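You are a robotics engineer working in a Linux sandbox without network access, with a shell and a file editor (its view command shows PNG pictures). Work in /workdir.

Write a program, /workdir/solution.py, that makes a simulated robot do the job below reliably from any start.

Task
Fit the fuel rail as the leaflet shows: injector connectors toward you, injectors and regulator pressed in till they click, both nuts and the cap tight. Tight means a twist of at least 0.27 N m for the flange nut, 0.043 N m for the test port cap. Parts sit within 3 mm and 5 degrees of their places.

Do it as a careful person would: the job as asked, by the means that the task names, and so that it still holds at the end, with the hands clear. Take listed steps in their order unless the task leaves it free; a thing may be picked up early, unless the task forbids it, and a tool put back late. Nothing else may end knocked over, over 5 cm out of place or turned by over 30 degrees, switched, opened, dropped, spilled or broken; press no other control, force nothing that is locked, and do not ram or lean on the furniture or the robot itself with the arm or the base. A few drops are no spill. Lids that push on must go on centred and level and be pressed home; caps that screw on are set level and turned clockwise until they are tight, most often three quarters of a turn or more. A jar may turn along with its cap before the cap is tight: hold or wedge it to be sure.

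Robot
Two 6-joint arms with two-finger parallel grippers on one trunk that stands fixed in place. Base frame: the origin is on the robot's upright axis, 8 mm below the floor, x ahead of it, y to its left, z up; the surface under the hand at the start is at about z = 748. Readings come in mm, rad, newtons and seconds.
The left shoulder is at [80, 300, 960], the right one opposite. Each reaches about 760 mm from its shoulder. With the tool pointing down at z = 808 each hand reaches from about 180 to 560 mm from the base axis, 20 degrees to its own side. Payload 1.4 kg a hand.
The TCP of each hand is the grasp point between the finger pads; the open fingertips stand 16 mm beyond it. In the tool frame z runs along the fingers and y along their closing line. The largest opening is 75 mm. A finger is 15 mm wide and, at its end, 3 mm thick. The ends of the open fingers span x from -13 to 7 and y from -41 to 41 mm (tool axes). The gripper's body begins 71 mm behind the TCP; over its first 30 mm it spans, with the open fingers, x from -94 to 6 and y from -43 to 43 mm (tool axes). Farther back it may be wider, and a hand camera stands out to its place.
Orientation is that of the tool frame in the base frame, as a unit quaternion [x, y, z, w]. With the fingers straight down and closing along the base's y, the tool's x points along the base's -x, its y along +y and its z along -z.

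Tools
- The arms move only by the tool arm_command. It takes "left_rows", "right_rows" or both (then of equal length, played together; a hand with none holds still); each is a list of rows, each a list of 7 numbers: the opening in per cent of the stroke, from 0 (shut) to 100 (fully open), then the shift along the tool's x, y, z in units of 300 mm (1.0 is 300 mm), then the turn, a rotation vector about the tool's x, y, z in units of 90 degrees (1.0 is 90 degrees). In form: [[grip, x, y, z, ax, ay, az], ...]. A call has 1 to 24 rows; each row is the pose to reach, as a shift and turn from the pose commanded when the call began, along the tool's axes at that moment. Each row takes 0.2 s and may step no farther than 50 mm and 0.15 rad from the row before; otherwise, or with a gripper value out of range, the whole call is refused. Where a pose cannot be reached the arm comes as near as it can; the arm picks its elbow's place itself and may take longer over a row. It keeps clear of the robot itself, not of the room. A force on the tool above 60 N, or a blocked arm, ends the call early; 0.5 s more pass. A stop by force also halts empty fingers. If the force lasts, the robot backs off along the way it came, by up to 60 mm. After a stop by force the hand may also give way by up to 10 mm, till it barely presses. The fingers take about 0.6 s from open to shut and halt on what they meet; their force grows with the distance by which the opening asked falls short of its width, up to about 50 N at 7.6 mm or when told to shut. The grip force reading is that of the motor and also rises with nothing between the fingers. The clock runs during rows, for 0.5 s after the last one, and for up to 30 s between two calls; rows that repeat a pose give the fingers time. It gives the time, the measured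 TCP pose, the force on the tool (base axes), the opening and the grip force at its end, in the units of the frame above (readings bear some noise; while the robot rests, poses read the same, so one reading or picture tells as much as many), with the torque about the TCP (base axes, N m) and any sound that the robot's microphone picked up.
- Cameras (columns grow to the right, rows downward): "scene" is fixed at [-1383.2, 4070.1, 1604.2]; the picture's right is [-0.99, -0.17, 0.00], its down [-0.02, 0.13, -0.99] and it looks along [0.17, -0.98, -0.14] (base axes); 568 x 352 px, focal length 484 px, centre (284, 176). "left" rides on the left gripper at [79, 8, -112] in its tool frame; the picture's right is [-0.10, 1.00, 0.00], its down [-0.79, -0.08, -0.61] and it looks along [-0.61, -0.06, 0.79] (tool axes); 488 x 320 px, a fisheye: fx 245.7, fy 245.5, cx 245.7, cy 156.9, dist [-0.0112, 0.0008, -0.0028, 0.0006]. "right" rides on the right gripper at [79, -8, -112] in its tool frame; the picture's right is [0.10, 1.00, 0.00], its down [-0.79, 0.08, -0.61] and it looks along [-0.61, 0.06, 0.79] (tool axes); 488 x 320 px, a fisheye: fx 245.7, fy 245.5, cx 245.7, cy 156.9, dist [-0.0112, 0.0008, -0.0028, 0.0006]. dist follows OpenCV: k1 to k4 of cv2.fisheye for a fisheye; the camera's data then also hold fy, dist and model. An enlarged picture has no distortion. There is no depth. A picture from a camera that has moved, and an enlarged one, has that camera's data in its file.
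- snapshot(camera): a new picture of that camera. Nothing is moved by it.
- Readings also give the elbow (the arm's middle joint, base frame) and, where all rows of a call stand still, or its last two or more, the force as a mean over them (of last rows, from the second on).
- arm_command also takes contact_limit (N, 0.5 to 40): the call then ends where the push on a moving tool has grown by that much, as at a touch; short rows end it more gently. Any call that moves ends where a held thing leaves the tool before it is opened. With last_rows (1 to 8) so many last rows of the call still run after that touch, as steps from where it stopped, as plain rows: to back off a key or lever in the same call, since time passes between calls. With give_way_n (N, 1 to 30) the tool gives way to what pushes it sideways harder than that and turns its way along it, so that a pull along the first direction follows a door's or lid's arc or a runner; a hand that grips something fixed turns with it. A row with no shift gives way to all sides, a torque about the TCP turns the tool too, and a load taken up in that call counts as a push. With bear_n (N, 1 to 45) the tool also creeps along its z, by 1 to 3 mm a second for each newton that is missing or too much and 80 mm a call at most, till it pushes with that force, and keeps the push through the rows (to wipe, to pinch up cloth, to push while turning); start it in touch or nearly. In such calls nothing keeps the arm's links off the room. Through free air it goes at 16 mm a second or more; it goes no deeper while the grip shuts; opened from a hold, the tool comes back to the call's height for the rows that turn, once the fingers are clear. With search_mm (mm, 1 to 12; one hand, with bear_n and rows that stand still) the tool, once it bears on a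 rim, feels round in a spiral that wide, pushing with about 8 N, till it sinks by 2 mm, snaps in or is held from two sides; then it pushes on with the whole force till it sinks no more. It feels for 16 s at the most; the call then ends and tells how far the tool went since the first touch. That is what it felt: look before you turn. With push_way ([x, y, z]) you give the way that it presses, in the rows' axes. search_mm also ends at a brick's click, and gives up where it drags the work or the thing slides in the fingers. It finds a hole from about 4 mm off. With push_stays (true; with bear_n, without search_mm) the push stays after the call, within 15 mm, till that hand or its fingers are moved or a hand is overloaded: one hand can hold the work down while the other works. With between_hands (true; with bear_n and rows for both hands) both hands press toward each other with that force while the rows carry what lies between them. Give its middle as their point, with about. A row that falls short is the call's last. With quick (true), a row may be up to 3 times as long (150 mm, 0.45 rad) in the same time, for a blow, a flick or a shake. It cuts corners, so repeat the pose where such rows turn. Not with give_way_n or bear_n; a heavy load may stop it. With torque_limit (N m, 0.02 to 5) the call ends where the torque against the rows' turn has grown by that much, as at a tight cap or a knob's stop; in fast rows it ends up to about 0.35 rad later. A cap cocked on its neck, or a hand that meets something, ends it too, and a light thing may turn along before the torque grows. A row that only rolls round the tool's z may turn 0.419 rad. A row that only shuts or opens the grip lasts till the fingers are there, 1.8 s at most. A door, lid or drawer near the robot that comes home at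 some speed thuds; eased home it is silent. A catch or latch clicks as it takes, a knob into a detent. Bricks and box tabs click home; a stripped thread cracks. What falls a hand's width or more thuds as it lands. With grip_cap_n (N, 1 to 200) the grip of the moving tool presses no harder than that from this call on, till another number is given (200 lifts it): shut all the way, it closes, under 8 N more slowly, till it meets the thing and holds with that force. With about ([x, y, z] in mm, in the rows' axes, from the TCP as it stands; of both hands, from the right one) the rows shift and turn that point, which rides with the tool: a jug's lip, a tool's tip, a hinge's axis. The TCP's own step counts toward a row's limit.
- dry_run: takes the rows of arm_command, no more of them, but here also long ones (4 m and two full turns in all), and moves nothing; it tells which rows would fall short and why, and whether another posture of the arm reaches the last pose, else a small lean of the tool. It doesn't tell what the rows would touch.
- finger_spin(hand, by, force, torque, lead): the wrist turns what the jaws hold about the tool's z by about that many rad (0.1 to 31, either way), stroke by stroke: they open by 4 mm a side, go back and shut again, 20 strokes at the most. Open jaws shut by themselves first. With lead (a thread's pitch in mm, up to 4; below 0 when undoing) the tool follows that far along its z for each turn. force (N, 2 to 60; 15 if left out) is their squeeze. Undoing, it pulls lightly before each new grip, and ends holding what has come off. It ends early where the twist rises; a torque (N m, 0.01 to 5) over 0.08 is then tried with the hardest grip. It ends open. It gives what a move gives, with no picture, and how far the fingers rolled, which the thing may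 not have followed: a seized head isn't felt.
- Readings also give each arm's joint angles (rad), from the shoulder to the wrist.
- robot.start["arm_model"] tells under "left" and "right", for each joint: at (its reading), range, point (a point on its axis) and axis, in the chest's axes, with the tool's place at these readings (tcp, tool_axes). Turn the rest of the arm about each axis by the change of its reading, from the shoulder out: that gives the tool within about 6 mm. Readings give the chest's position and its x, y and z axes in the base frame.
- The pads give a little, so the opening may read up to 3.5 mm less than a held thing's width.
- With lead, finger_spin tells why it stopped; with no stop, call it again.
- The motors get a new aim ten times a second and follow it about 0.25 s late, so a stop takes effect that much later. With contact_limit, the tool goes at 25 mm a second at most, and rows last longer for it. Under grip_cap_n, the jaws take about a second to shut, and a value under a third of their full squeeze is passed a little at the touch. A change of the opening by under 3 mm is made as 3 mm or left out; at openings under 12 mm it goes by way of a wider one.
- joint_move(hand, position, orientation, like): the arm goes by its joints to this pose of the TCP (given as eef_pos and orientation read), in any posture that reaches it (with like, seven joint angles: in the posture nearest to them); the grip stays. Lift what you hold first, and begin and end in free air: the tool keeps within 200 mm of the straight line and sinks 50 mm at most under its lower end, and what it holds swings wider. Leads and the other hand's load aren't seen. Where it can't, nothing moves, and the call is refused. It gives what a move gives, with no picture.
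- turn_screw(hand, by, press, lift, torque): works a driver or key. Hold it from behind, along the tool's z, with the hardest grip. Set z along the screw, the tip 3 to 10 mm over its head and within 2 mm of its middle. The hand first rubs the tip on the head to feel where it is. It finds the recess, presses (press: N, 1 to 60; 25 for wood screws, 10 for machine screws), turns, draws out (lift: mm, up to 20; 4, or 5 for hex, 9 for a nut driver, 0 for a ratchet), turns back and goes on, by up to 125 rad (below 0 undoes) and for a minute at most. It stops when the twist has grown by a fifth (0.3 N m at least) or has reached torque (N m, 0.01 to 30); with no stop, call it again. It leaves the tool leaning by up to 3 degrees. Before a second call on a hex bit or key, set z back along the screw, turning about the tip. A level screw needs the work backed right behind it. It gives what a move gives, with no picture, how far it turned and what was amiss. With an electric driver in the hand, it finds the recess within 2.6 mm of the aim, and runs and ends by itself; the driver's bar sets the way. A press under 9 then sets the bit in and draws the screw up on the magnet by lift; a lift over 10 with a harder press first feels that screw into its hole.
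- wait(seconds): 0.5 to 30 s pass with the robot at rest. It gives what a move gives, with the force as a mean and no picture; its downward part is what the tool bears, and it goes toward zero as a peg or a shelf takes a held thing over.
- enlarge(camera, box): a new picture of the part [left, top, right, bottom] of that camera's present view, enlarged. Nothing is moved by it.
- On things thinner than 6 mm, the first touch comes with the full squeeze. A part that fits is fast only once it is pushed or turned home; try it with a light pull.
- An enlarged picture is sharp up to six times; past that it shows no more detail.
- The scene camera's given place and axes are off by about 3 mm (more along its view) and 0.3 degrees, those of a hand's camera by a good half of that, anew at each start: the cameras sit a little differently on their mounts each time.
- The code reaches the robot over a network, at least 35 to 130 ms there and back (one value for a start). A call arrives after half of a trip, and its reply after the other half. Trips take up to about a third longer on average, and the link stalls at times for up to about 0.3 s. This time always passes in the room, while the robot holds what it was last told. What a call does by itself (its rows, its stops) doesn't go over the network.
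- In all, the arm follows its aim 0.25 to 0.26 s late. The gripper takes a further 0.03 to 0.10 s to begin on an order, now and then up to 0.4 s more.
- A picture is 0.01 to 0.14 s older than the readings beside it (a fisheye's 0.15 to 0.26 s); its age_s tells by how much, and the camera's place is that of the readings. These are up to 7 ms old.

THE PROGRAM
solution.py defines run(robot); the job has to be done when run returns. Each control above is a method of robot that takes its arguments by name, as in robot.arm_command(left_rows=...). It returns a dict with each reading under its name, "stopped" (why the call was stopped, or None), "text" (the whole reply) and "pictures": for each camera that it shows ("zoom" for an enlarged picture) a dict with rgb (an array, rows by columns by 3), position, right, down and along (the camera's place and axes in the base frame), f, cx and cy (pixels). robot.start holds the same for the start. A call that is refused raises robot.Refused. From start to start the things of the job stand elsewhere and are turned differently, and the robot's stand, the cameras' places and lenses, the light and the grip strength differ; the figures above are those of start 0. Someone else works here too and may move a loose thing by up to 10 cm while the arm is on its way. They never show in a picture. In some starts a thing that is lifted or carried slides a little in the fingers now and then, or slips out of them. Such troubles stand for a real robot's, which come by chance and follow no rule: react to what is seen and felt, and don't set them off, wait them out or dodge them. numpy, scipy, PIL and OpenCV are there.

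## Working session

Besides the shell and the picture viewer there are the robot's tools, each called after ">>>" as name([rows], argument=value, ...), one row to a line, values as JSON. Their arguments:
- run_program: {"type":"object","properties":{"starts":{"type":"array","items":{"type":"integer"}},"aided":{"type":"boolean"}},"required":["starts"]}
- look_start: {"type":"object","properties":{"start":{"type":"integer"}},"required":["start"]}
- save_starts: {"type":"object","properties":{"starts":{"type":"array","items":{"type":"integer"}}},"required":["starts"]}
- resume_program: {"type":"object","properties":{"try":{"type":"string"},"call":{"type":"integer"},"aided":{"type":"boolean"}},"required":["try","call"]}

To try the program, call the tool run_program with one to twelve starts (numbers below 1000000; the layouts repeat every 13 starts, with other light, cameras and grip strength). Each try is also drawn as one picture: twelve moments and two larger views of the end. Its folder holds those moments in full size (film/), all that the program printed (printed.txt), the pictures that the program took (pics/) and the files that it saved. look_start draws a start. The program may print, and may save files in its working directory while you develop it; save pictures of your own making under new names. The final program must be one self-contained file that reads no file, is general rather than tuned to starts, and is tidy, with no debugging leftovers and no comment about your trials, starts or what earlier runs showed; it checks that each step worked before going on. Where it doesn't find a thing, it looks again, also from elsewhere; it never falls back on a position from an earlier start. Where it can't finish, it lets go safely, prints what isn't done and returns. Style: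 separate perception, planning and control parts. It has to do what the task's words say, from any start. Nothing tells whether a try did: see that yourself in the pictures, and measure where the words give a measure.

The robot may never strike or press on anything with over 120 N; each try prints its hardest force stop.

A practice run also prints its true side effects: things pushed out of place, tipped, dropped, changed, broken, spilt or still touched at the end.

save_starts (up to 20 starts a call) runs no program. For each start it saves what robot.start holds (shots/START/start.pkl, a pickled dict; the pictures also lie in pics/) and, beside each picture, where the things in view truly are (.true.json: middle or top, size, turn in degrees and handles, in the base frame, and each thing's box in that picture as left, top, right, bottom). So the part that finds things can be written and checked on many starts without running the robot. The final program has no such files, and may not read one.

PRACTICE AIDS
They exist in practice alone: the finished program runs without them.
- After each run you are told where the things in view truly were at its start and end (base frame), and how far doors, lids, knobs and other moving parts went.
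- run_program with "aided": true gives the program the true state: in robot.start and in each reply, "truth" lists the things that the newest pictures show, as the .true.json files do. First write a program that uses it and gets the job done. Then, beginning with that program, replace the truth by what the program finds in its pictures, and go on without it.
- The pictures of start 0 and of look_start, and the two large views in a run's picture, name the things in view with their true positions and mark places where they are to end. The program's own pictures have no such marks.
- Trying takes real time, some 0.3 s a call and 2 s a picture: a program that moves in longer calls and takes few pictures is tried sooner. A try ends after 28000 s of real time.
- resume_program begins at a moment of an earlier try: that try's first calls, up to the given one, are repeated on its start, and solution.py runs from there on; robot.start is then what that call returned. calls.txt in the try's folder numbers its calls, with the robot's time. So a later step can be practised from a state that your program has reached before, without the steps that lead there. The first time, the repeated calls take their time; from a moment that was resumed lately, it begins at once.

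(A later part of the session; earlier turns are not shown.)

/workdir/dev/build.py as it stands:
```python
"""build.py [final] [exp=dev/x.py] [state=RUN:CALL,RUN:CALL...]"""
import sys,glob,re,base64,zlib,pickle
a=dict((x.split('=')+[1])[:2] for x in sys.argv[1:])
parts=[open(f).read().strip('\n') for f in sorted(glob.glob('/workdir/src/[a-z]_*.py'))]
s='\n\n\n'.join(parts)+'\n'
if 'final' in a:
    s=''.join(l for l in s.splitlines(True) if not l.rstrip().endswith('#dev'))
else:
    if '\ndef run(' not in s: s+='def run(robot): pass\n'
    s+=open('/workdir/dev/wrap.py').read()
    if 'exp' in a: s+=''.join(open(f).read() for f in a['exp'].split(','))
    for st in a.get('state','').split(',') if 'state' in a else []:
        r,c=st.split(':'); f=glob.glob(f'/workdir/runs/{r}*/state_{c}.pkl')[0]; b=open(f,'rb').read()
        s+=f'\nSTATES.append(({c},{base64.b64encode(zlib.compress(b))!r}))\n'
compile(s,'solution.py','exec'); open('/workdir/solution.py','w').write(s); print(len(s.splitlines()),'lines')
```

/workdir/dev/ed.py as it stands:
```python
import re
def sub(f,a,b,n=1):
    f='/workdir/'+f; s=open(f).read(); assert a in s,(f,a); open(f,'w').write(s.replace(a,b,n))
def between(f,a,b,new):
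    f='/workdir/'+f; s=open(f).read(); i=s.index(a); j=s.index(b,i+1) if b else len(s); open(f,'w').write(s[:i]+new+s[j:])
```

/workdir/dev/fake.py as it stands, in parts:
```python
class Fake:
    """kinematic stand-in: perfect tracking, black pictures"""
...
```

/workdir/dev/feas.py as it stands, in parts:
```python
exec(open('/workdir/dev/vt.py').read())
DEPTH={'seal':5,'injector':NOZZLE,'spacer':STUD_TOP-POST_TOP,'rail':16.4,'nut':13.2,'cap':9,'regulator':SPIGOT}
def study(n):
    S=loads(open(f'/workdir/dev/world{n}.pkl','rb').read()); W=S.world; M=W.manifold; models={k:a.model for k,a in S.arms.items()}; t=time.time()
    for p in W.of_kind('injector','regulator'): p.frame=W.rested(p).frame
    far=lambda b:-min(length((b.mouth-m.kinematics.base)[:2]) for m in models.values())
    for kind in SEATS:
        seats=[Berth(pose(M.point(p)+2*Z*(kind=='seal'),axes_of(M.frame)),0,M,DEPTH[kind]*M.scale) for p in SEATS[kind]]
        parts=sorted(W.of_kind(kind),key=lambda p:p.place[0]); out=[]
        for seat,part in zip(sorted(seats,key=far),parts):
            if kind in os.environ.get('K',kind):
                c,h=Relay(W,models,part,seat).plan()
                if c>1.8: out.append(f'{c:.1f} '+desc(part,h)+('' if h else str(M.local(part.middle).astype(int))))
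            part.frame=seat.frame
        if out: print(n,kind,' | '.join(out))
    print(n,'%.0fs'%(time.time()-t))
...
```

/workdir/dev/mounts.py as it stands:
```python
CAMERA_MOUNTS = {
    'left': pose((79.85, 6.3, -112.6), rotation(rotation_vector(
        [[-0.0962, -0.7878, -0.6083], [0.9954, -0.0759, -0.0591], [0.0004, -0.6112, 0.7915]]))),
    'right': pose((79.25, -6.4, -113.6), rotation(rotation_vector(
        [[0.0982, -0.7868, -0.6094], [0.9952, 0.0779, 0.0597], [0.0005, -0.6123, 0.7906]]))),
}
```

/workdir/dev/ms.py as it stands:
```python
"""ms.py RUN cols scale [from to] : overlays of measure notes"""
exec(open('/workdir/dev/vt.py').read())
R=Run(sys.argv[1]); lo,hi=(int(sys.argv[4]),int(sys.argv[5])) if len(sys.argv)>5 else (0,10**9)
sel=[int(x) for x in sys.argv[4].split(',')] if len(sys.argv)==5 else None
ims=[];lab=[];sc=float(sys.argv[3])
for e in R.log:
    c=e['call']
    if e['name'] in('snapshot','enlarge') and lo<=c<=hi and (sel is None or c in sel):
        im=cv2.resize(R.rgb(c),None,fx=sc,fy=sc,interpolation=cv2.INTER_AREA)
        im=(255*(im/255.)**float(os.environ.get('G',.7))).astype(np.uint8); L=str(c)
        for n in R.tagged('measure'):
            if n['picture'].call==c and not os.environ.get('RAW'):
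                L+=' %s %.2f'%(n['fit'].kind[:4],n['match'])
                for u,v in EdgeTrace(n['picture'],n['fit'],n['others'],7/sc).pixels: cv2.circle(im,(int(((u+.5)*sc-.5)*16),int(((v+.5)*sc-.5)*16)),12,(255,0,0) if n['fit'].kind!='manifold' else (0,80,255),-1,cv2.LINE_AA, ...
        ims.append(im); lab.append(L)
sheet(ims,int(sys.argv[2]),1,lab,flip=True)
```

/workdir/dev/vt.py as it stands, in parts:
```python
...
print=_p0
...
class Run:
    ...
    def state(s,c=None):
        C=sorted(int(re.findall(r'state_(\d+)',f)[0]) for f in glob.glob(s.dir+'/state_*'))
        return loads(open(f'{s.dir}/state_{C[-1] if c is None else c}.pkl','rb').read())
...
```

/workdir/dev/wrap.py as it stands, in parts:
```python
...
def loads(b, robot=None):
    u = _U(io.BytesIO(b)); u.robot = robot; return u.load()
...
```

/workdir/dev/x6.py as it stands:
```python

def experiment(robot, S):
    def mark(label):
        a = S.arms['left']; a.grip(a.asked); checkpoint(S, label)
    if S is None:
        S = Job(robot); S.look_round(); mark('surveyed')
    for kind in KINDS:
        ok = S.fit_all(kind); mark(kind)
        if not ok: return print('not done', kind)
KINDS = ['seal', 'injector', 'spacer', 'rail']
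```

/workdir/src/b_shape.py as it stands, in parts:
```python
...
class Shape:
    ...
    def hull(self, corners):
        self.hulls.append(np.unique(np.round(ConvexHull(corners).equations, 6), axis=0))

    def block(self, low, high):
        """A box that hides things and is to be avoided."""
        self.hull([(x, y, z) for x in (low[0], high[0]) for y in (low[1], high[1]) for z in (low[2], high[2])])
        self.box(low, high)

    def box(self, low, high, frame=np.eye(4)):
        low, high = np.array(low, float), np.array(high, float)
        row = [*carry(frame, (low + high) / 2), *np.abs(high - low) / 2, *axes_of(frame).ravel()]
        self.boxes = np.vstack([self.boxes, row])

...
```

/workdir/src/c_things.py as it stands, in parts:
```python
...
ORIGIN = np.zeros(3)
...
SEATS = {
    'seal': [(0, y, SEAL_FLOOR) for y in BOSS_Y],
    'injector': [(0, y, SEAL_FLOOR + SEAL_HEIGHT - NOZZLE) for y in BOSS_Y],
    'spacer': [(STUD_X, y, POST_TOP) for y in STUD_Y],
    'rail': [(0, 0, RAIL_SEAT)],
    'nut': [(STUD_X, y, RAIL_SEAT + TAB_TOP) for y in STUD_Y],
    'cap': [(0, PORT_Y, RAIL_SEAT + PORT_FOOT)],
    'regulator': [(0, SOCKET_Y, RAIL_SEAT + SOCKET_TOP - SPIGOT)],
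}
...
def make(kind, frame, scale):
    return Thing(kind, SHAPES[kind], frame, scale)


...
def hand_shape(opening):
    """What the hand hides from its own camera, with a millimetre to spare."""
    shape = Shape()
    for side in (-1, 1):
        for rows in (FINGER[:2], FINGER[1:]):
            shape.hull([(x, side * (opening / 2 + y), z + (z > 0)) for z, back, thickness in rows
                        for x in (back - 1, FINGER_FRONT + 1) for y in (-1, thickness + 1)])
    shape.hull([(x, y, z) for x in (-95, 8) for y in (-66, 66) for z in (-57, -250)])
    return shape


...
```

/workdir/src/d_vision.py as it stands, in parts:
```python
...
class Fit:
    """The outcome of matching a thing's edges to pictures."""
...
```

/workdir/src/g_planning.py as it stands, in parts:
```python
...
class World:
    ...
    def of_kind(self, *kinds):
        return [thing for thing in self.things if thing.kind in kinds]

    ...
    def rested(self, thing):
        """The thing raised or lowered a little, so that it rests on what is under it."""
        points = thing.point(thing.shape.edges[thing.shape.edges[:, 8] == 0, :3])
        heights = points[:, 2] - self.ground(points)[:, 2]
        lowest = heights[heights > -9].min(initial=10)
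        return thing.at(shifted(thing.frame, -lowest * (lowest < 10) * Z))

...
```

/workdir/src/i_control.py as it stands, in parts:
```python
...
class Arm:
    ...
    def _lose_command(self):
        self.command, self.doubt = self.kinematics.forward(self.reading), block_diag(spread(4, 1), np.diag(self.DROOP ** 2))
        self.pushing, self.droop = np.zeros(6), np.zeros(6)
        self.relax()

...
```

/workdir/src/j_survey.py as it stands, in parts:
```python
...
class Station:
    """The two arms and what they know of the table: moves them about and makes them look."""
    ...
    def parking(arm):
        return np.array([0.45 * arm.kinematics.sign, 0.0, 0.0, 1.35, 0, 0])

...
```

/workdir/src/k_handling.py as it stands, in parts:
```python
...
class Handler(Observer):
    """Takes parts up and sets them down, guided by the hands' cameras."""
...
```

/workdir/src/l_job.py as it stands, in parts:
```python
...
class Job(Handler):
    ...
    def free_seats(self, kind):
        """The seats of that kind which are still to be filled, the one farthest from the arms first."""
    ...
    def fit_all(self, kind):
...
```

```bash
cd /workdir && cat > /tmp/e.py <<'EOF'
exec(open('/workdir/dev/ed.py').read())
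sub('src/c_things.py','''    shape.hull([(x, y, z) for x in (-95, 8) for y in (-66, 66) for z in (-57, -250)])
''','''    shape.block((-95, -66, -250), (8, 66, -57))
    shape.box((-50, -opening / 2 - 15, -57), (8, opening / 2 + 15, 16))
''')
sub('src/c_things.py','What the hand hides from its own camera','What the hand hides from the cameras')
EOF
python3 /tmp/e.py
cat > dev/sim.py <<'EOF'
"""planning-level dry run: sim.py N... (worlds) or RUN:CALL ; K=kinds, V=1 verbose"""
exec(open('/workdir/dev/vt.py').read())
exec(open('/workdir/dev/fake.py').read())
V=os.environ.get('V'); OUT=[]
def dbg(*a):
    if V: print(*a)
    if a[0] in('SETBACK','  no view'): OUT.append('!'+' '.join(map(str,a[1:])))
    if a[0]==' plan' and (float(a[2])>2.2 or a[1]=='injector'): OUT.append(a[2]+':'+a[3].split(' ')[0])
def note(*a,**k): pass
def truly(*a): return None
def measure(thing,*a): return Fit(thing,None,1.,100)
_g=Handler.grasp
def grasp(s,part,hop):
    s.arms[hop.side].robot.floor=hop.width-1.5; return _g(s,part,hop)
Handler.grasp=grasp
_r=Fake.reply
def reply(s):
    for k in s.width: s.width[k]=max(s.width[k],s.floor) if s.width[k]<1 else s.width[k]
    return dict(_r(s),text='snap snap snap snap')
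Fake.reply=reply; Fake.floor=0
Station.inspect=lambda s,kind,spot:None
def study(n):
    S=Run(n.split(':')[0]).state(int(n.split(':')[1])) if ':' in n else loads(open(f'/workdir/dev/world{n}.pkl','rb').read())
    S.__class__=Job; S.__dict__.setdefault('fitted',[]); W=S.world; t=time.time()
    for a in S.arms.values():
        a.__dict__.pop('preload',0); a.load=None; a.model.local=ORIGIN; a.reading=a.q=S.parking(a); a.column=None; a._lose_command(); a.PLAY=np.zeros(6); a.width=a.asked=75.
    F=Fake(S.arms)
    if ':' not in n:
        for p in W.of_kind('injector','regulator'): p.frame=W.rested(p).frame
    for kind in SEATS:
        if kind in os.environ.get('K',kind) and hasattr(S,'fit_'+kind): S.fit_all(kind)
        if OUT: print(n,kind,' '.join(OUT)); OUT.clear()
        for a in S.arms.values():
            if a.load: a.load=None; a.reading=a.q=S.parking(a); a.column=None; a._lose_command(); F.cmd[a.side]=a.command
        seats=S.free_seats(kind); W.things=[p for p in W.things if p.kind!=kind or p in S.fitted]
        for seat in seats: p=make(kind,seat.frame,W.scale); W.things.append(p); S.fitted.append(p)
    print(n,'%.0fs'%(time.time()-t),F.calls,'calls')
for n in sys.argv[1:]:
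    if ':' in n or os.path.exists(f'/workdir/dev/world{n}.pkl'): study(n)
EOF
python3 dev/sim.py 041_start22:135 041_start24:132 2>&1 | tail -30
```

```text
041_start22:135 injector 3.13:Lw40@-8,45(29/3>59/0)boss 1.36:Rw40@-8,38(20/0>19/0) 4.38:Lw14@-20,47(19/0>90/90)boss 1.31:Rw22@0,47(15/0>15/0) !the left arm finds no way 7.13:Lw22@0,27(40/22>37/24)ly380,-156 3.32:Rw22@0,29(49/24>44/0)boss 1.21:Rw22@0,36(14/0>15/0) 5.41:Lw14@-23,47(25/0>24/0)ly487,300 3.53:Lw22@0,29(49/24>44/0)boss 1.21:Lw22@0,36(14/0>15/0)
041_start22:135 48s 272 calls
041_start24:132 injector 7.38:Lw16@0,71(4/4>5/5)ly386,331 3.68:Lw22@0,29(49/24>44/0)boss 1.60:Rw40@-8,44(30/0>29/0) 3.49:Lw22@0,29(52/30>44/0)boss 1.52:Lw22@0,48(30/0>29/0) 4.50:Lw14@-20,47(33/0>90/90)boss 1.38:Rw40@-8,38(20/0>19/0) 3.76:Lw22@0,28(38/26>59/0)boss 1.23:Lw22@0,37(14/0>15/0)
041_start24:132 regulator 5.26:Rw13@0,2(39/39>0/0)ly416,-117
041_start24:132 51s 285 calls
```

```bash
cd /workdir && python3 dev/build.py exp=dev/x6.py
```

```text
2853 lines
```

>>> run_program(starts=[22,24,16,20], aided=true)

```text
start 22: the program ran to its end; ended at 771 s after 334 calls; force stops 0; side effects: none; picture: runs/042_start22/film.png
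truly, at the start (base frame, mm): injector seal middle [334.0, 389.0, 765.0], turned -104.0 degrees; injector seal middle [389.0, 375.0, 765.0], turned -104.0 degrees; injector seal middle [444.0, 362.0, 765.0], turned -104.0 degrees; injector seal middle [498.0, 348.0, 765.0], turned -104.0 degrees; fuel rail middle [358.0, 47.0, 757.0], turned -83.0 degrees; rail spacer middle [445.0, -245.0, 766.0], turned -84.0 degrees; rail spacer middle [501.0, -240.0, 766.0], turned -84.0 degrees; green injector middle [291.0, 458.0, 744.0], turned -171.0 degrees; green injector middle [606.0, 213.0, 744.0], turned -24.0 degrees; green injector middle [481.0, 238.0, 745.0], turned 83.0 degrees; green injector middle [353.0, 498.0, 744.0], turned 121.0 degrees; flange nut middle [451.0, -305.0, 758.0], turned -84.0 degrees; flange nut middle [507.0, -300.0, 758.0], turned -84.0 degrees; pressure regulator middle [569.0, -160.0, 752.0], turned -55.0 degrees; test port cap middle [568.0, -293.0, 761.0], turned -84.0 degrees; nut driver middle [464.0, -421.0, 804.0], turned -109.0 degrees
truly, at the end (base frame, mm): injector seal middle [478.0, -7.0, 802.0], turned -128.0 degrees; injector seal middle [485.0, -85.0, 804.0], turned -115.0 degrees; injector seal middle [470.0, 73.0, 803.0], turned -40.0 degrees; fuel rail middle [358.0, 47.0, 757.0], turned -83.0 degrees; rail spacer middle [445.0, -245.0, 766.0], turned -84.0 degrees; rail spacer middle [501.0, -240.0, 766.0], turned -84.0 degrees; green injector middle [470.0, -8.0, 825.0], turned -84.0 degrees; green injector middle [606.0, 213.0, 744.0], turned -24.0 degrees; green injector middle [480.0, -78.0, 833.0], turned -147.0 degrees; flange nut middle [451.0, -305.0, 758.0], turned -84.0 degrees; flange nut middle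 [507.0, -300.0, 758.0], turned -84.0 degrees; pressure regulator middle [569.0, -160.0, 752.0], turned -55.0 degrees; test port cap middle [568.0, -293.0, 761.0], turned -84.0 degrees; rail parts block middle [533.0, -267.0, 748.0], turned -84.0 degrees; nut driver middle [464.0, -421.0, 804.0], turned -109.0 degrees; nut driver stand middle [464.0, -421.0, 751.0], turned -109.0 degrees
CRASH <run_path>.Setback: the left arm cannot reach there

start 24: the program ran to its end; ended at 1133 s after 517 calls; force stops 0; side effects: none; picture: runs/042_start24/film.png
truly, at the start (base frame, mm): injector seal middle [364.0, 364.0, 773.0], turned -89.0 degrees; injector seal middle [422.0, 365.0, 773.0], turned -89.0 degrees; injector seal middle [480.0, 366.0, 773.0], turned -89.0 degrees; injector seal middle [539.0, 368.0, 773.0], turned -89.0 degrees; fuel rail middle [409.0, 11.0, 764.0], turned -73.0 degrees; rail spacer middle [444.0, -248.0, 774.0], turned -92.0 degrees; rail spacer middle [502.0, -251.0, 774.0], turned -92.0 degrees; green injector middle [474.0, 253.0, 752.0], turned 60.0 degrees; green injector middle [636.0, 369.0, 752.0], turned -137.0 degrees; green injector middle [688.0, 225.0, 752.0], turned -144.0 degrees; flange nut middle [441.0, -310.0, 765.0], turned -92.0 degrees; flange nut middle [499.0, -313.0, 765.0], turned -92.0 degrees; pressure regulator middle [596.0, -147.0, 768.0], turned 142.0 degrees; test port cap middle [562.0, -315.0, 769.0], turned -92.0 degrees; rail parts block middle [530.0, -283.0, 756.0], turned -92.0 degrees; nut driver middle [622.0, -448.0, 813.0], turned -58.0 degrees
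truly, at the end (base frame, mm): injector seal middle [533.0, -28.0, 811.0], turned -102.0 degrees; injector seal middle [528.0, 54.0, 811.0], turned -146.0 degrees; injector seal middle [538.0, -110.0, 811.0], turned -117.0 degrees; injector seal middle [522.0, 137.0, 811.0], turned -146.0 degrees; fuel rail middle [550.0, 25.0, 879.0], turned -86.0 degrees; rail spacer middle [577.0, -66.0, 858.0], turned -71.0 degrees; rail spacer middle [564.0, 98.0, 858.0], turned -70.0 degrees; green injector middle [525.0, -28.0, 835.0], turned -86.0 degrees; green injector middle [530.0, -111.0, 835.0], turned -86.0 degrees; green injector middle [519.0, 54.0, 835.0], turned -84.0 degrees; green injector middle [514.0, 136.0, 835.0], turned -84.0 degrees; flange nut middle [441.0, -310.0, 765.0], turned -92.0 degrees; flange nut middle [499.0, -313.0, 765.0], turned -92.0 degrees; pressure regulator middle [596.0, -147.0, 768.0], turned 142.0 degrees; test port cap middle [562.0, -315.0, 769.0], turned -92.0 degrees; leaflet middle [808.0, -74.0, 870.0], turned -81.0 degrees

start 16: the program ran to its end; ended at 1272 s after 563 calls; force stops 0; side effects: none; picture: runs/042_start16/film.png
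truly, at the start (base frame, mm): injector seal middle [431.0, 234.0, 763.0], turned -67.0 degrees; injector seal middle [486.0, 257.0, 763.0], turned -67.0 degrees; injector seal middle [541.0, 281.0, 763.0], turned -67.0 degrees; injector seal middle [596.0, 304.0, 763.0], turned -67.0 degrees; fuel rail middle [395.0, -80.0, 754.0], turned -95.0 degrees; rail spacer middle [345.0, -320.0, 764.0], turned -91.0 degrees; rail spacer middle [404.0, -322.0, 764.0], turned -91.0 degrees; green injector middle [570.0, 87.0, 750.0], turned -110.0 degrees; green injector middle [667.0, 281.0, 741.0], turned -152.0 degrees; green injector middle [289.0, 255.0, 741.0], turned 177.0 degrees; green injector middle [511.0, 332.0, 741.0], turned -10.0 degrees; flange nut middle [343.0, -384.0, 755.0], turned -91.0 degrees; flange nut middle [403.0, -385.0, 755.0], turned -91.0 degrees; pressure regulator middle [469.0, -327.0, 767.0], turned -91.0 degrees; test port cap middle [468.0, -387.0, 759.0], turned -91.0 degrees; rail parts block middle [433.0, -354.0, 745.0], turned -91.0 degrees
truly, at the end (base frame, mm): injector seal middle [490.0, -41.0, 802.0], turned -137.0 degrees; injector seal middle [489.0, 43.0, 802.0], turned 149.0 degrees; fuel rail middle [511.0, -71.0, 872.0], turned -89.0 degrees; rail spacer middle [531.0, 1.0, 851.0], turned -45.0 degrees; rail spacer middle [533.0, -167.0, 851.0], turned -74.0 degrees; green injector middle [483.0, -127.0, 826.0], turned -82.0 degrees; green injector middle [484.0, -211.0, 826.0], turned -85.0 degrees; green injector middle [482.0, -41.0, 826.0], turned -88.0 degrees; green injector middle [480.0, 43.0, 826.0], turned -83.0 degrees; pressure regulator middle [469.0, -327.0, 767.0], turned -91.0 degrees; leaflet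 middle [787.0, -169.0, 873.0], turned -90.0 degrees; rail parts block middle [433.0, -354.0, 745.0], turned -91.0 degrees; injector block middle [527.0, 237.0, 745.0], turned -67.0 degrees; nut driver middle [465.0, -521.0, 804.0], turned -88.0 degrees

start 20: the program ran to its end; ended at 534 s after 232 calls; force stops 0; side effects: none; picture: runs/042_start20/film.png
truly, at the start (base frame, mm): injector seal middle [378.0, 291.0, 772.0], turned -85.0 degrees; injector seal middle [437.0, 296.0, 772.0], turned -85.0 degrees; injector seal middle [496.0, 302.0, 772.0], turned -85.0 degrees; injector seal middle [555.0, 307.0, 772.0], turned -85.0 degrees; fuel rail middle [414.0, -12.0, 763.0], turned -80.0 degrees; rail spacer middle [407.0, -294.0, 772.0], turned -82.0 degrees; rail spacer middle [466.0, -285.0, 772.0], turned -82.0 degrees; green injector middle [519.0, 186.0, 750.0], turned 93.0 degrees; green injector middle [492.0, 362.0, 750.0], turned -150.0 degrees; green injector middle [383.0, 385.0, 750.0], turned 116.0 degrees; flange nut middle [416.0, -356.0, 764.0], turned -82.0 degrees; flange nut middle [475.0, -348.0, 764.0], turned -82.0 degrees; pressure regulator middle [691.0, -131.0, 759.0], turned -36.0 degrees; test port cap middle [538.0, -339.0, 768.0], turned -82.0 degrees; injector block middle [469.0, 265.0, 754.0], turned -85.0 degrees; rail parts block middle [500.0, -312.0, 754.0], turned -82.0 degrees
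truly, at the end (base frame, mm): injector seal middle [527.0, 20.0, 811.0], turned -144.0 degrees; injector seal middle [380.0, 246.0, 772.0], turned -94.0 degrees; injector seal middle [535.0, -63.0, 812.0], turned -146.0 degrees; injector seal middle [519.0, 105.0, 810.0], turned -144.0 degrees; fuel rail middle [414.0, -12.0, 763.0], turned -80.0 degrees; rail spacer middle [407.0, -294.0, 772.0], turned -82.0 degrees; rail spacer middle [466.0, -285.0, 772.0], turned -82.0 degrees; green injector middle [519.0, 186.0, 750.0], turned 93.0 degrees; green injector middle [658.0, 174.0, 750.0], turned -101.0 degrees; green injector middle [492.0, 362.0, 750.0], turned -150.0 degrees; green injector middle [383.0, 385.0, 750.0], turned 116.0 degrees; flange nut middle [416.0, -356.0, 764.0], turned -82.0 degrees; flange nut middle [475.0, -348.0, 764.0], turned -82.0 degrees; pressure regulator middle [691.0, -131.0, 759.0], turned -36.0 degrees; test port cap middle [538.0, -339.0, 768.0], turned -82.0 degrees; injector block middle [469.0, 265.0, 754.0], turned -85.0 degrees
not done seal
```

```bash
cd /workdir; for n in 24 16; do echo == $n; grep -E "plan|SETBACK|RESULT|CHECK|TEXT|no view|wall|missing" runs/042_start$n/dbg.txt | cut -c1-170; done; sed -n '/plan rail/,$p' runs/042_start24/dbg.txt | cut -c1-170
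```

```text
== 24
[127] missing [] 27
[128] CHECKPOINT 128 surveyed cpu 59
[128]  plan seal 1.65 L(29/0>29/0)
[158] RESULT seal true-believed [ 1.33 -1.3   0.32] yaw -101 tilt 0
[158]  plan seal 1.57 L(19/0>19/0)
[188] RESULT seal true-believed [ 1.94 -1.3   0.32] yaw -146 tilt 0
[188]  plan seal 1.70 L(39/0>40/0)
[219] RESULT seal true-believed [ 0.72 -1.3   1.32] yaw -118 tilt 7
[219]  plan seal 1.30 L(0/0>0/0)
[251] RESULT seal true-believed [ 1.55 -0.3   0.32] yaw -146 tilt 0
[252] CHECKPOINT 252 seal cpu 79
[252]  plan injector 7.03 Lw22@0,27(29/26>28/24)ly500,348 Lw40@-8,45(30/5>59/0)boss Rw40@-8,44(29/0>29/0)
[266]  plan injector 3.51 Lw40@-8,45(30/4>59/0)boss Rw40@-8,44(29/0>29/0)
[291]  plan injector 1.65 Rw40@-8,44(30/0>29/0)
[305] TEXT None ['heard: snap']
[309] RESULT injector true-believed [ 1.13 -0.77  1.2 ] yaw -86 tilt 0
[309]  plan injector 3.42 Lw22@0,29(49/25>44/0)boss Lw22@0,48(29/0>29/0)
[337]  plan injector 1.52 Lw22@0,48(29/0>29/0)
[350] TEXT None ['heard: snap']
[354] RESULT injector true-believed [ 0.74 -0.77  1.2 ] yaw -84 tilt 0
[354]  plan injector 4.53 Lw14@-20,47(34/0>90/90)boss Rw40@-8,38(19/0>20/0)
[379]  plan injector 1.38 Rw40@-8,38(20/0>20/0)
[391] TEXT None ['heard: snap']
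[395] RESULT injector true-believed [ 0.52 -1.76  1.2 ] yaw -86 tilt 0
[395]  plan injector 3.71 Lw22@0,28(38/25>59/0)boss Lw22@0,37(15/0>15/0)
[420]  plan injector 1.23 Lw22@0,37(14/0>15/0)
[431] TEXT None ['heard: snap']
[435] RESULT injector true-believed [ 1.35 -0.77  1.2 ] yaw -84 tilt 0
[436] CHECKPOINT 436 injector cpu 122
[436]  plan spacer 1.16 R(29/0>29/0)
[459] RESULT spacer true-believed [ 1.8  -2.09 -0.5 ] yaw -71 tilt 0
[459]  plan spacer 1.45 R(49/0>50/0)
[482] RESULT spacer true-believed [ 1.02 -1.09 -0.5 ] yaw -70 tilt 0
[483] CHECKPOINT 483 spacer cpu 129
[483]  plan rail 1.94 L(30/0>29/0)
[516] RESULT rail true-believed [ 1.86 -1.26  0.67] yaw -86 tilt 0
[517] CHECKPOINT 517 rail cpu 135
[517] wall 1083 cpu 135 calls wall 934
== 16
[138] missing [] 27
[139] CHECKPOINT 139 surveyed cpu 60
[139]  plan seal 1.59 L(24/0>25/0)
[169] RESULT seal true-believed [ 2.73 -3.29 -0.08] yaw -137 tilt 0
[169]  plan seal 1.27 L(0/0>0/0)
[200] RESULT seal true-believed [ 3.08 -3.68 -0.08] yaw 149 tilt 0
[200]  plan seal 1.65 L(34/0>35/0)
[232] RESULT seal true-believed [ 1.38 -2.9  -0.08] yaw -105 tilt 0
[232]  plan seal 1.77 L(49/0>50/0)
[268] RESULT seal true-believed [ 2.02 -3.51 -0.08] yaw -121 tilt 0
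[269] CHECKPOINT 269 seal cpu 81
[269]  plan injector 2.85 Lw40@-8,45(29/2>59/0)boss Rw40@-8,39(19/0>19/0)
[296]  plan injector 1.37 Rw40@-8,39(20/0>19/0)
[311] TEXT None ['heard: snap']
[315] RESULT injector true-believed [ 2.75 -3.16  0.18] yaw -88 tilt 0
[315]  plan injector 3.87 Lw22@0,28(31/10>59/0)boss Lw22@0,48(29/0>29/0)boss Lw22@0,37(15/0>15/0)
[346]  plan injector 2.13 Lw22@0,48(30/0>29/0)boss Lw22@0,37(15/0>15/0)
[358]  plan injector 1.30 Lw22@0,37(14/0>15/0)
[374] TEXT None ['heard: snap']
[378] RESULT injector true-believed [ 2.11 -3.55  0.18] yaw -83 tilt 0
[378]  plan injector 5.40 Lw16@0,71(41/11>49/0)boss Rw22@0,48(15/0>15/0)
[406]  plan injector 1.32 Rw22@0,48(14/0>15/0)
[419] TEXT None ['heard: snap']
[423] RESULT injector true-believed [ 2.4  -4.77  0.18] yaw -82 tilt 0
[423]  plan injector 6.33 Lw13@0,8(34/17>35/20)ly548,178 Lw40@-8,45(20/5>70/0)boss Rw22@0,48(15/0>15/0)
[437]  plan injector 3.52 Lw40@-8,45(20/5>70/0)boss Rw22@0,48(15/0>15/0)
[461]  plan injector 1.31 Rw22@0,48(15/0>15/0)
[475] TEXT None ['heard: snap']
[479] RESULT injector true-believed [ 2.04 -4.38  0.18] yaw -85 tilt 0
[480] CHECKPOINT 480 injector cpu 129
[480]  plan spacer 1.16 R(29/0>29/0)
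[504] RESULT spacer true-believed [ 2.49 -4.16 -0.19] yaw -45 tilt 0
[504]  plan spacer 1.07 R(19/0>19/0)
[528] RESULT spacer true-believed [ 1.78 -3.38 -0.19] yaw -74 tilt 0
[529] CHECKPOINT 529 spacer cpu 136
[529]  plan rail 1.07 R(20/0>19/0)
[562] RESULT rail true-believed [ 2.64 -2.32  0.45] yaw -89 tilt 0
[563] CHECKPOINT 563 rail cpu 142
[563] wall 1199 cpu 142 calls wall 1043
[483]  plan rail 1.94 L(30/0>29/0)
[486]    see  rail m 0.84 n 652 [-1.92 -0.34 -2.33] [-0.19  0.07 -0.03]
[488]    see  rail m 0.84 n 744 [0.8  0.27 0.32] [-0.13  0.16  0.2 ]
[489]   at grip [-0.16 -0.24 -0.59] [-3.1  3.2  2.2]
[490]   gripped 19.2 19.4 [ 0.51  0.47 -0.41] [-2.95  2.7   0.16]
[492]    see held rail m 0.85 n 455 [0.12 0.28 0.47] [-0.1   0.41 -0.15]
[494]    see  manifold m 0.84 n 237 [ 1.24 -1.58  0.41] [-0.1   0.01 -0.05]
[497]    see  manifold m 0.74 n 574 [ 0.56  1.12 -0.63] [ 0.06 -0.21  0.09]
[498]   at 6 [-0.24  0.69 -0.13] [0.53 0.39 0.09] [10.4 -3.9 -3.3]
[499]    see  manifold m 0.76 n 183 [ 0.38 -0.23  0.53] [-0.1  -0.12  0.02]
[502]    see  manifold m 0.63 n 1562 [-0.02 -0.37  0.06] [ 0.15 -0.09  0.15]
[502]    see held rail m 0.69 n 2561 [ 0.11 -1.24 -1.13] [0.56 0.39 0.1 ]
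[502]   sight [-0.61 -0.16 -1.92] rail true-believed [ 0.2  -0.75 -0.18] yaw -86 tilt 1
[503]   at -3.5 [-0.15  0.61 -2.82] [-0.06  0.14 -0.04] [12.  -5.4 -3.6]
[504]   at -7.0 [ 0.28 -0.83 -4.2 ] [-0.13 -0.04  0.09] [ 8.6 -2.8 -2.6]
[505]   lowered [-0.24 -0.6   1.23] [ 4.2 -2.6 -5.1]
[506]   press 14 [-0.86  1.27 -2.47  0.44  0.35  0.09] [-1.92  1.11  4.46] 19.2
[507]   press 20 [-0.56  2.23 -4.19  0.7   0.15  0.15] [-0.9  1.  14.8] 19.2
[508]   press 27 [-0.69  3.02 -6.01  0.89  0.08  0.24] [-0.5 -0.4 21.8] 19.2
[509]   press 35 [-2.33  3.81 -9.44  1.21  0.73  0.24] [-3.6  2.5 25.2] 19.2
[510]   press 44 [ -3.6    4.38 -15.47   1.54   1.45   0.22] [-5.5  3.3 28.3] 19.2
[511]   eased [ 0.62  0.11  6.42 -0.03 -0.3   0.14] [-7.49  3.13 -5.79]
[516] RESULT rail true-believed [ 1.86 -1.26  0.67] yaw -86 tilt 0
[516]    see  manifold m 0.76 n 512 [ 0.17 -0.38  0.38] [-0.07 -0.38  0.03]
[516]    see  rail m 0.86 n 663 [0.56 0.53 0.46] [-0.47  0.18 -0.32]
[517] CHECKPOINT 517 rail cpu 135
[517] wall 1083 cpu 135 calls wall 934
```

```bash
cd /workdir && sed -n '/CHECKPOINT.*seal/,$p' runs/042_start22/dbg.txt | sed -n '/RESULT/,$p' | cut -c1-150; echo; sed -n '/surveyed/,/RESULT/p' runs/042_start20/dbg.txt | cut -c1-150 | head -30; tail -5 runs/042_start20/dbg.txt
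```

```text
[308] RESULT injector true-believed [ 0.98 -3.11  0.46] yaw -84 tilt 0
[308]    see  manifold m 0.63 n 731 [1.21 2.71 0.08] [-0.04 -0.37  0.1 ]
[308]    see  injector m 0.79 n 467 [-0.16  0.28  0.95] [ 0.38  0.85 -0.5 ]
[308]  plan injector 4.29 Lw14@-21,47(19/0>90/90)boss Rw22@0,47(15/0>15/0)
[312]    see  injector m 0.75 n 396 [-1.28 -1.01 -3.29] [0.24 0.07 0.1 ]
[314]    see  injector m 0.74 n 484 [ 0.01  0.35 -0.63] [ 0.53  0.27 -0.15]
[315]   at grip [-0.24 -0.22 -0.36] [-1.1  0.3  1.6]
[316]   gripped 11.2 12.1 [ 0.    0.08 -0.19] [-2.04 -3.02  0.71]
[318]    see held injector m 0.80 n 412 [ 0.13 -0.16  0.29] [-0.13  0.07 -0.11]
[321]    see  manifold m 0.57 n 580 [ 0.16 -2.01 -1.14] [-0.21 -0.15  0.21]
[324]    see  manifold m 0.80 n 676 [ 0.84  2.55 -0.19] [ 0.41 -0.09  0.16]
[325]   at 6 [ 0.67 -0.81  5.79] [ 0.06 -0.03 -0.12] [-2.   1.6  2.3]
[326]    see  manifold m 0.53 n 484 [ 0.22 -0.72 -1.16] [-0.07  0.01  0.05]
[327]    see  manifold m 0.70 n 1125 [-0.05 -0.15 -0.22] [ 0.41 -0.14  0.1 ]
[327]    see held injector m 0.69 n 639 [-0.72 -0.2  -0.11] [-0.76 -0.02 -0.77]
[327]   sight [-0.48 -1.    7.06] injector true-believed [ 0.69 -4.45  0.54] yaw -150 tilt 1
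[328]   at -3.5 [-0.57 -1.48 -2.57] [-0.16 -0.09 -0.11] [-0.6  0.3  1.6]
[329]   at -7.0 [-0.34 -1.54 -3.57] [-0.87 -0.57 -0.22] [-5.   3.6  4.1]
[330]   lowered [ 1.06 -0.79 11.87] [-6.   5.4  6.8]
[333] SETBACK the left arm cannot reach there
[334] un_path>.Setback: the left arm cannot reach there
During handling of the above exception, another exception occurred:
Traceback (most recent call last):
  File "solution.py", line 2837, in run
    if 'experiment' in globals(): experiment(rec, loads(zlib.decompress(base64.b64decode(STATE[1])), rec) if STATE else None)
  File "solution.py", line 2851, in experiment
    ok = S.fit_all(kind); mark(kind)
  File "solution.py", line 2737, in fit_all
    self.recover(part)
  File "solution.py", line 2719, in recover
    arm.glide(arm.tool @ pose(-BACK_OFF * Z))
  File "solution.py", line 2114, in glide
    rows = self.line(goal, pace, point)
  File "solution.py", line 2110, in line
    return self.rows(nudged(start, steps) @ pose(-point), pace)
  File "solution.py", line 2103, in rows
    raise Setback(f'the {self.side} arm cannot reach there')
<run_path>.Setback: the left arm cannot reach there
[334] wall 742 cpu 102 calls wall 629

[132] CHECKPOINT 132 surveyed cpu 62
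[132]  plan seal 1.60 L(24/0>25/0)
[135]    see  seal m 0.86 n 323 [-0.07  1.09 -1.97] [ 0.06  0.05 -0.01]
[137]    see  seal m 0.83 n 393 [ 0.08 -0.49 -0.05] [0.04 0.05 0.01]
[138]   at grip [-0.52 -0.84 -0.05] [-2.3 -0.3  1.6]
[139]   gripped 18.8 21.9 [ 0.15 -0.06 -0.34] [ 2.23 -0.58 -0.08]
[141]    see held seal m 0.61 n 289 [0.01 0.69 0.38] [-0.07 -0.08 -0.  ]
[143]    see  manifold m 0.81 n 1210 [ 1.01 -0.24  0.6 ] [-0.36  0.05 -0.15]
[145]    see  manifold m 0.87 n 1026 [1.51 0.68 0.18] [ 0.27 -0.23  0.06]
[146]   at 6 [0.88 0.65 6.34] [-0.06 -0.08  0.28] [-2.9  1.5  0.9]
[147]    see  manifold m 0.73 n 569 [ 0.1  -0.13 -0.15] [-0.2  -0.08 -0.19]
[148]    see  manifold m 0.79 n 1094 [-0.13 -0.31 -0.59] [ 0.28 -0.11  0.04]
[148]    see held seal m 0.49 n 344 [-1.06  1.53  1.22] [ 0.84 -0.32 -0.02]
[148]   sight [-0.21  2.48  7.73] seal true-believed [-0.88  6.68  0.62] yaw -144 tilt 1
[149]   at 4 [0.62 0.42 3.77] [0.26 0.02 0.1 ] [-5.5  2.   0.3]
[150]   at -3.5 [ 0.57  0.42 -2.3 ] [ 0.19 -0.1   0.11] [-9.2  4.1  2.6]
[153]  tamp left 0.8699591652856462 [ 6.  0. 16.] 1.2605837547214789
[155]    see  manifold m 0.76 n 1069 [ 1.21 -1.35  1.72] [-0.45  0.03 -0.22]
[159]   press 18 [-1.24  1.46 -4.72  0.51  0.67  0.24] [-6.23  3.83 22.65] 13.8
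[160]   eased [-0.32 -0.49 -0.56 -0.15  0.26  0.18] [0.34 0.23 8.75]
[162] RESULT seal true-believed [-0.12  7.09  1.95] yaw -144 tilt 6
[231]    see  manifold m 0.75 n 668 [-0.7  -0.52  0.47] [-0.3  -0.05  0.02]
[231]    see  seal m 0.80 n 391 [ 0.72  0.73 -0.01] [ 0.67 -0.36 -0.  ]
[232] CHECKPOINT 232 seal cpu 82
[232] not done seal
[232] wall 507 cpu 82 calls wall 411
```

```bash
cd /workdir && grep -E "plan|SETBACK|RESULT|TEXT|inspect|sight" runs/042_start20/dbg.txt | sed -n '/plan seal/,$p' | cut -c1-150;  grep -B8 SETBACK runs/042_start20/dbg.txt | cut -c1-150; grep -E "RESULT seal" runs/042_start22/dbg.txt; python3 dev/ms.py 042_start20 3 0.8 147,148,162
```

```text
[132]  plan seal 1.60 L(24/0>25/0)
[148]   sight [-0.21  2.48  7.73] seal true-believed [-0.88  6.68  0.62] yaw -144 tilt 1
[162] RESULT seal true-believed [-0.12  7.09  1.95] yaw -144 tilt 6
[162]  plan seal 1.68 L(39/0>40/0)
[164] SETBACK the seal is not where it was
[167] inspect seal [438.76 289.06 771.22] left 0.3010291868538227 0.3010291868538227 127
[169] inspect seal [438.76 289.06 771.22] left 0.3204187613452526 0.3204187613452526 258
[172] inspect seal [438.76 289.06 771.22] left 0.3227073176008319 0.3227073176008319 625
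[174] inspect seal [438.76 289.06 771.22] left 0.32619434644572 0.32619434644572 811
[174]  plan seal 1.66 L(34/0>35/0)
[189]   sight [-1.55  1.5   5.55] seal true-believed [1.38 8.08 0.8 ] yaw -145 tilt 1
[202] RESULT seal true-believed [0.84 7.59 2.95] yaw -146 tilt 2
[202]  plan seal 1.50 L(14/0>15/0)
[218]   sight [-0.59  1.42  5.5 ] seal true-believed [-0.51  7.18  0.85] yaw -145 tilt 1
[231] RESULT seal true-believed [-1.09  8.58  0.95] yaw -144 tilt 1
[155]    see  manifold m 0.76 n 1069 [ 1.21 -1.35  1.72] [-0.45  0.03 -0.22]
[159]   press 18 [-1.24  1.46 -4.72  0.51  0.67  0.24] [-6.23  3.83 22.65] 13.8
[160]   eased [-0.32 -0.49 -0.56 -0.15  0.26  0.18] [0.34 0.23 8.75]
[162] RESULT seal true-believed [-0.12  7.09  1.95] yaw -144 tilt 6
[162]    see  manifold m 0.70 n 460 [ 0.14  0.47 -0.39] [-0.09 -0.03 -0.04]
[162]    see  seal m 0.83 n 338 [ 0.45 -1.36  1.14] [4.63 3.2  0.  ]
[162]  plan seal 1.68 L(39/0>40/0)
[164]    see  seal m 0.23 n 309 [ 3.32 -3.77  4.69] [-0. -0.  0.]
[164] SETBACK the seal is not where it was
[169] RESULT seal true-believed [ 1.42 -2.86 -0.08] yaw -128 tilt 0
[203] RESULT seal true-believed [ 0.49 -1.4   0.92] yaw -116 tilt 11
[238] RESULT seal true-believed [ 1.35 -2.33  0.92] yaw -40 tilt 5
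[267] RESULT seal true-believed [ 2.29 -1.8  -0.08] yaw -40 tilt 0
```

View /workdir/pics/a.png

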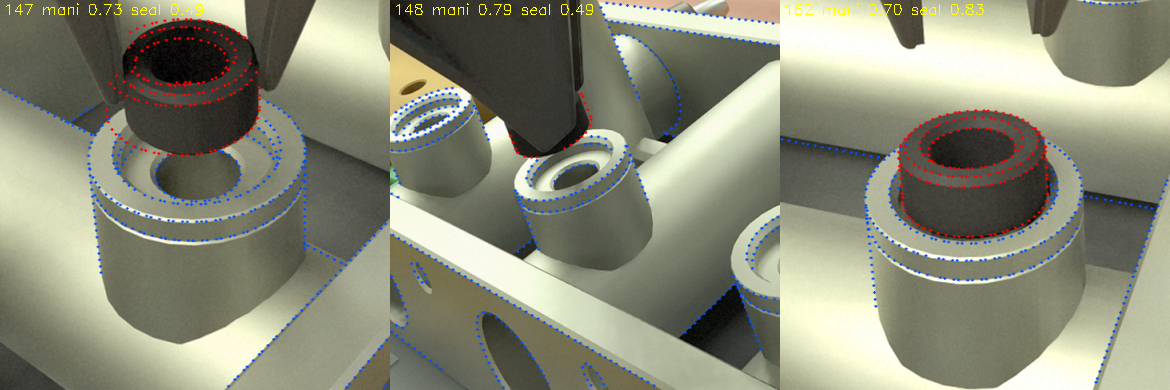

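```bash
cd /workdir && awk -F'[][]' '$2>=400 && $2<=423' runs/042_start16/dbg.txt | cut -c1-150; grep -A2 "RESULT inj" runs/042_start16/dbg.txt runs/042_start24/dbg.txt -h| grep -v "^--" | cut -c1-120; python3 dev/ms.py 042_start16 3 0.8 409 423
```

```text
[400]   at 4 [0.04 0.04 5.39] [ 0.37  0.13 -0.18] [-3.4 10.5  0.5]
[401]   at -3.5 [-0.22  0.48 -4.48] [ 0.32  0.11 -0.17] [-1.5  1.3  0.7]
[402]   at -7.0 [-0.18  0.27 -7.96] [ 0.17  0.07 -0.12] [-3.9 10.3  0.3]
[403]   lowered [ 0.81  1.42 -0.57] [-5.4  9.2  1.7]
[406]  plan injector 1.32 Rw22@0,48(14/0>15/0)
[410]    see  injector m 0.65 n 453 [-0.   -1.77  2.35] [-0.51  1.17 -1.84]
[412]    see  injector m 0.70 n 488 [-0.36  0.23 -0.14] [-0.04  0.05 -0.01]
[413]   at grip [ 0.62 -0.74  0.72] [-3.1 -1.4  0.3]
[414]   gripped 19.8 20.8 [-0.   -0.31 -0.52] [5.23 2.16 1.75]
[416]   twisted 26 [ 1.38  1.43  0.89  0.04 -0.37 -0.07]
[417]   lowered [ 0.95  0.99 -0.46] [-1.6 -1.  -0.6]
[418]   press 14 [-0.71 -0.33 -3.65 -0.17  0.38 -0.  ] [-5.  -2.3 13.1] 19.8
[419] TEXT None ['heard: snap']
[419]   press 20 [-1.05 -1.01 -5.55 -0.36  0.43 -0.04] [ 1.4  1.4 19.9] 19.8
[420]   eased [ 0.55 -0.75 -2.16 -0.28 -0.06 -0.09] [-0.08  0.28  2.01]
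[423] RESULT injector true-believed [ 2.4  -4.77  0.18] yaw -82 tilt 0
[423]    see  manifold m 0.81 n 412 [0.49 0.68 0.04] [-0.02  0.13  0.06]
[423]    see  injector m 0.69 n 453 [0.24 0.05 0.4 ] [0.1  0.16 5.37]
[423]  plan injector 6.33 Lw13@0,8(34/17>35/20)ly548,178 Lw40@-8,45(20/5>70/0)boss Rw22@0,48(15/0>15/0)
[315] RESULT injector true-believed [ 2.75 -3.16  0.18] yaw -88 tilt 0
[315]    see  manifold m 0.69 n 786 [0.72 0.77 0.83] [0.07 0.14 0.1 ]
[315]    see  injector m 0.78 n 476 [-0.12 -0.18  1.24] [ 0.23  0.16 -0.05]
[378] RESULT injector true-believed [ 2.11 -3.55  0.18] yaw -83 tilt 0
[378]    see  manifold m 0.80 n 292 [-0.04 -0.24 -0.73] [-0.08  0.13  0.01]
[378]    see  injector m 0.64 n 454 [0.45 0.03 0.33] [0.07 0.45 4.68]
[423] RESULT injector true-believed [ 2.4  -4.77  0.18] yaw -82 tilt 0
[423]    see  manifold m 0.81 n 412 [0.49 0.68 0.04] [-0.02  0.13  0.06]
[423]    see  injector m 0.69 n 453 [0.24 0.05 0.4 ] [0.1  0.16 5.37]
[479] RESULT injector true-believed [ 2.04 -4.38  0.18] yaw -85 tilt 0
[479]    see  manifold m 0.84 n 324 [0.88 2.25 1.14] [-0.1   0.02 -0.02]
[479]    see  injector m 0.69 n 454 [ 0.26 -0.01  0.62] [0.11 0.36 2.97]
[309] RESULT injector true-believed [ 1.13 -0.77  1.2 ] yaw -86 tilt 0
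[309]    see  manifold m 0.67 n 859 [1.73 2.31 0.68] [ 0.5  -0.77  0.12]
[309]    see  injector m 0.75 n 466 [-0.32 -0.33  0.89] [-1.22  1.14 -0.28]
[354] RESULT injector true-believed [ 0.74 -0.77  1.2 ] yaw -84 tilt 0
[354]    see  manifold m 0.83 n 552 [0.41 2.58 1.3 ] [0.05 0.09 0.06]
[354]    see  injector m 0.74 n 456 [-0.01 -0.16  0.48] [-0.37  1.54  0.31]
[395] RESULT injector true-believed [ 0.52 -1.76  1.2 ] yaw -86 tilt 0
[395]    see  manifold m 0.56 n 690 [ 0.12  1.22 -0.38] [0.14 0.07 0.22]
[395]    see  injector m 0.65 n 474 [0.15 1.2  1.33] [-2.79  0.08 -1.62]
[435] RESULT injector true-believed [ 1.35 -0.77  1.2 ] yaw -84 tilt 0
[435]    see  manifold m 0.79 n 638 [ 0.24 -0.12  1.52] [-0.02  0.12  0.08]
[435]    see  injector m 0.66 n 458 [ 0.24 -0.03  0.6 ] [-0.02  0.61  0.07]
```

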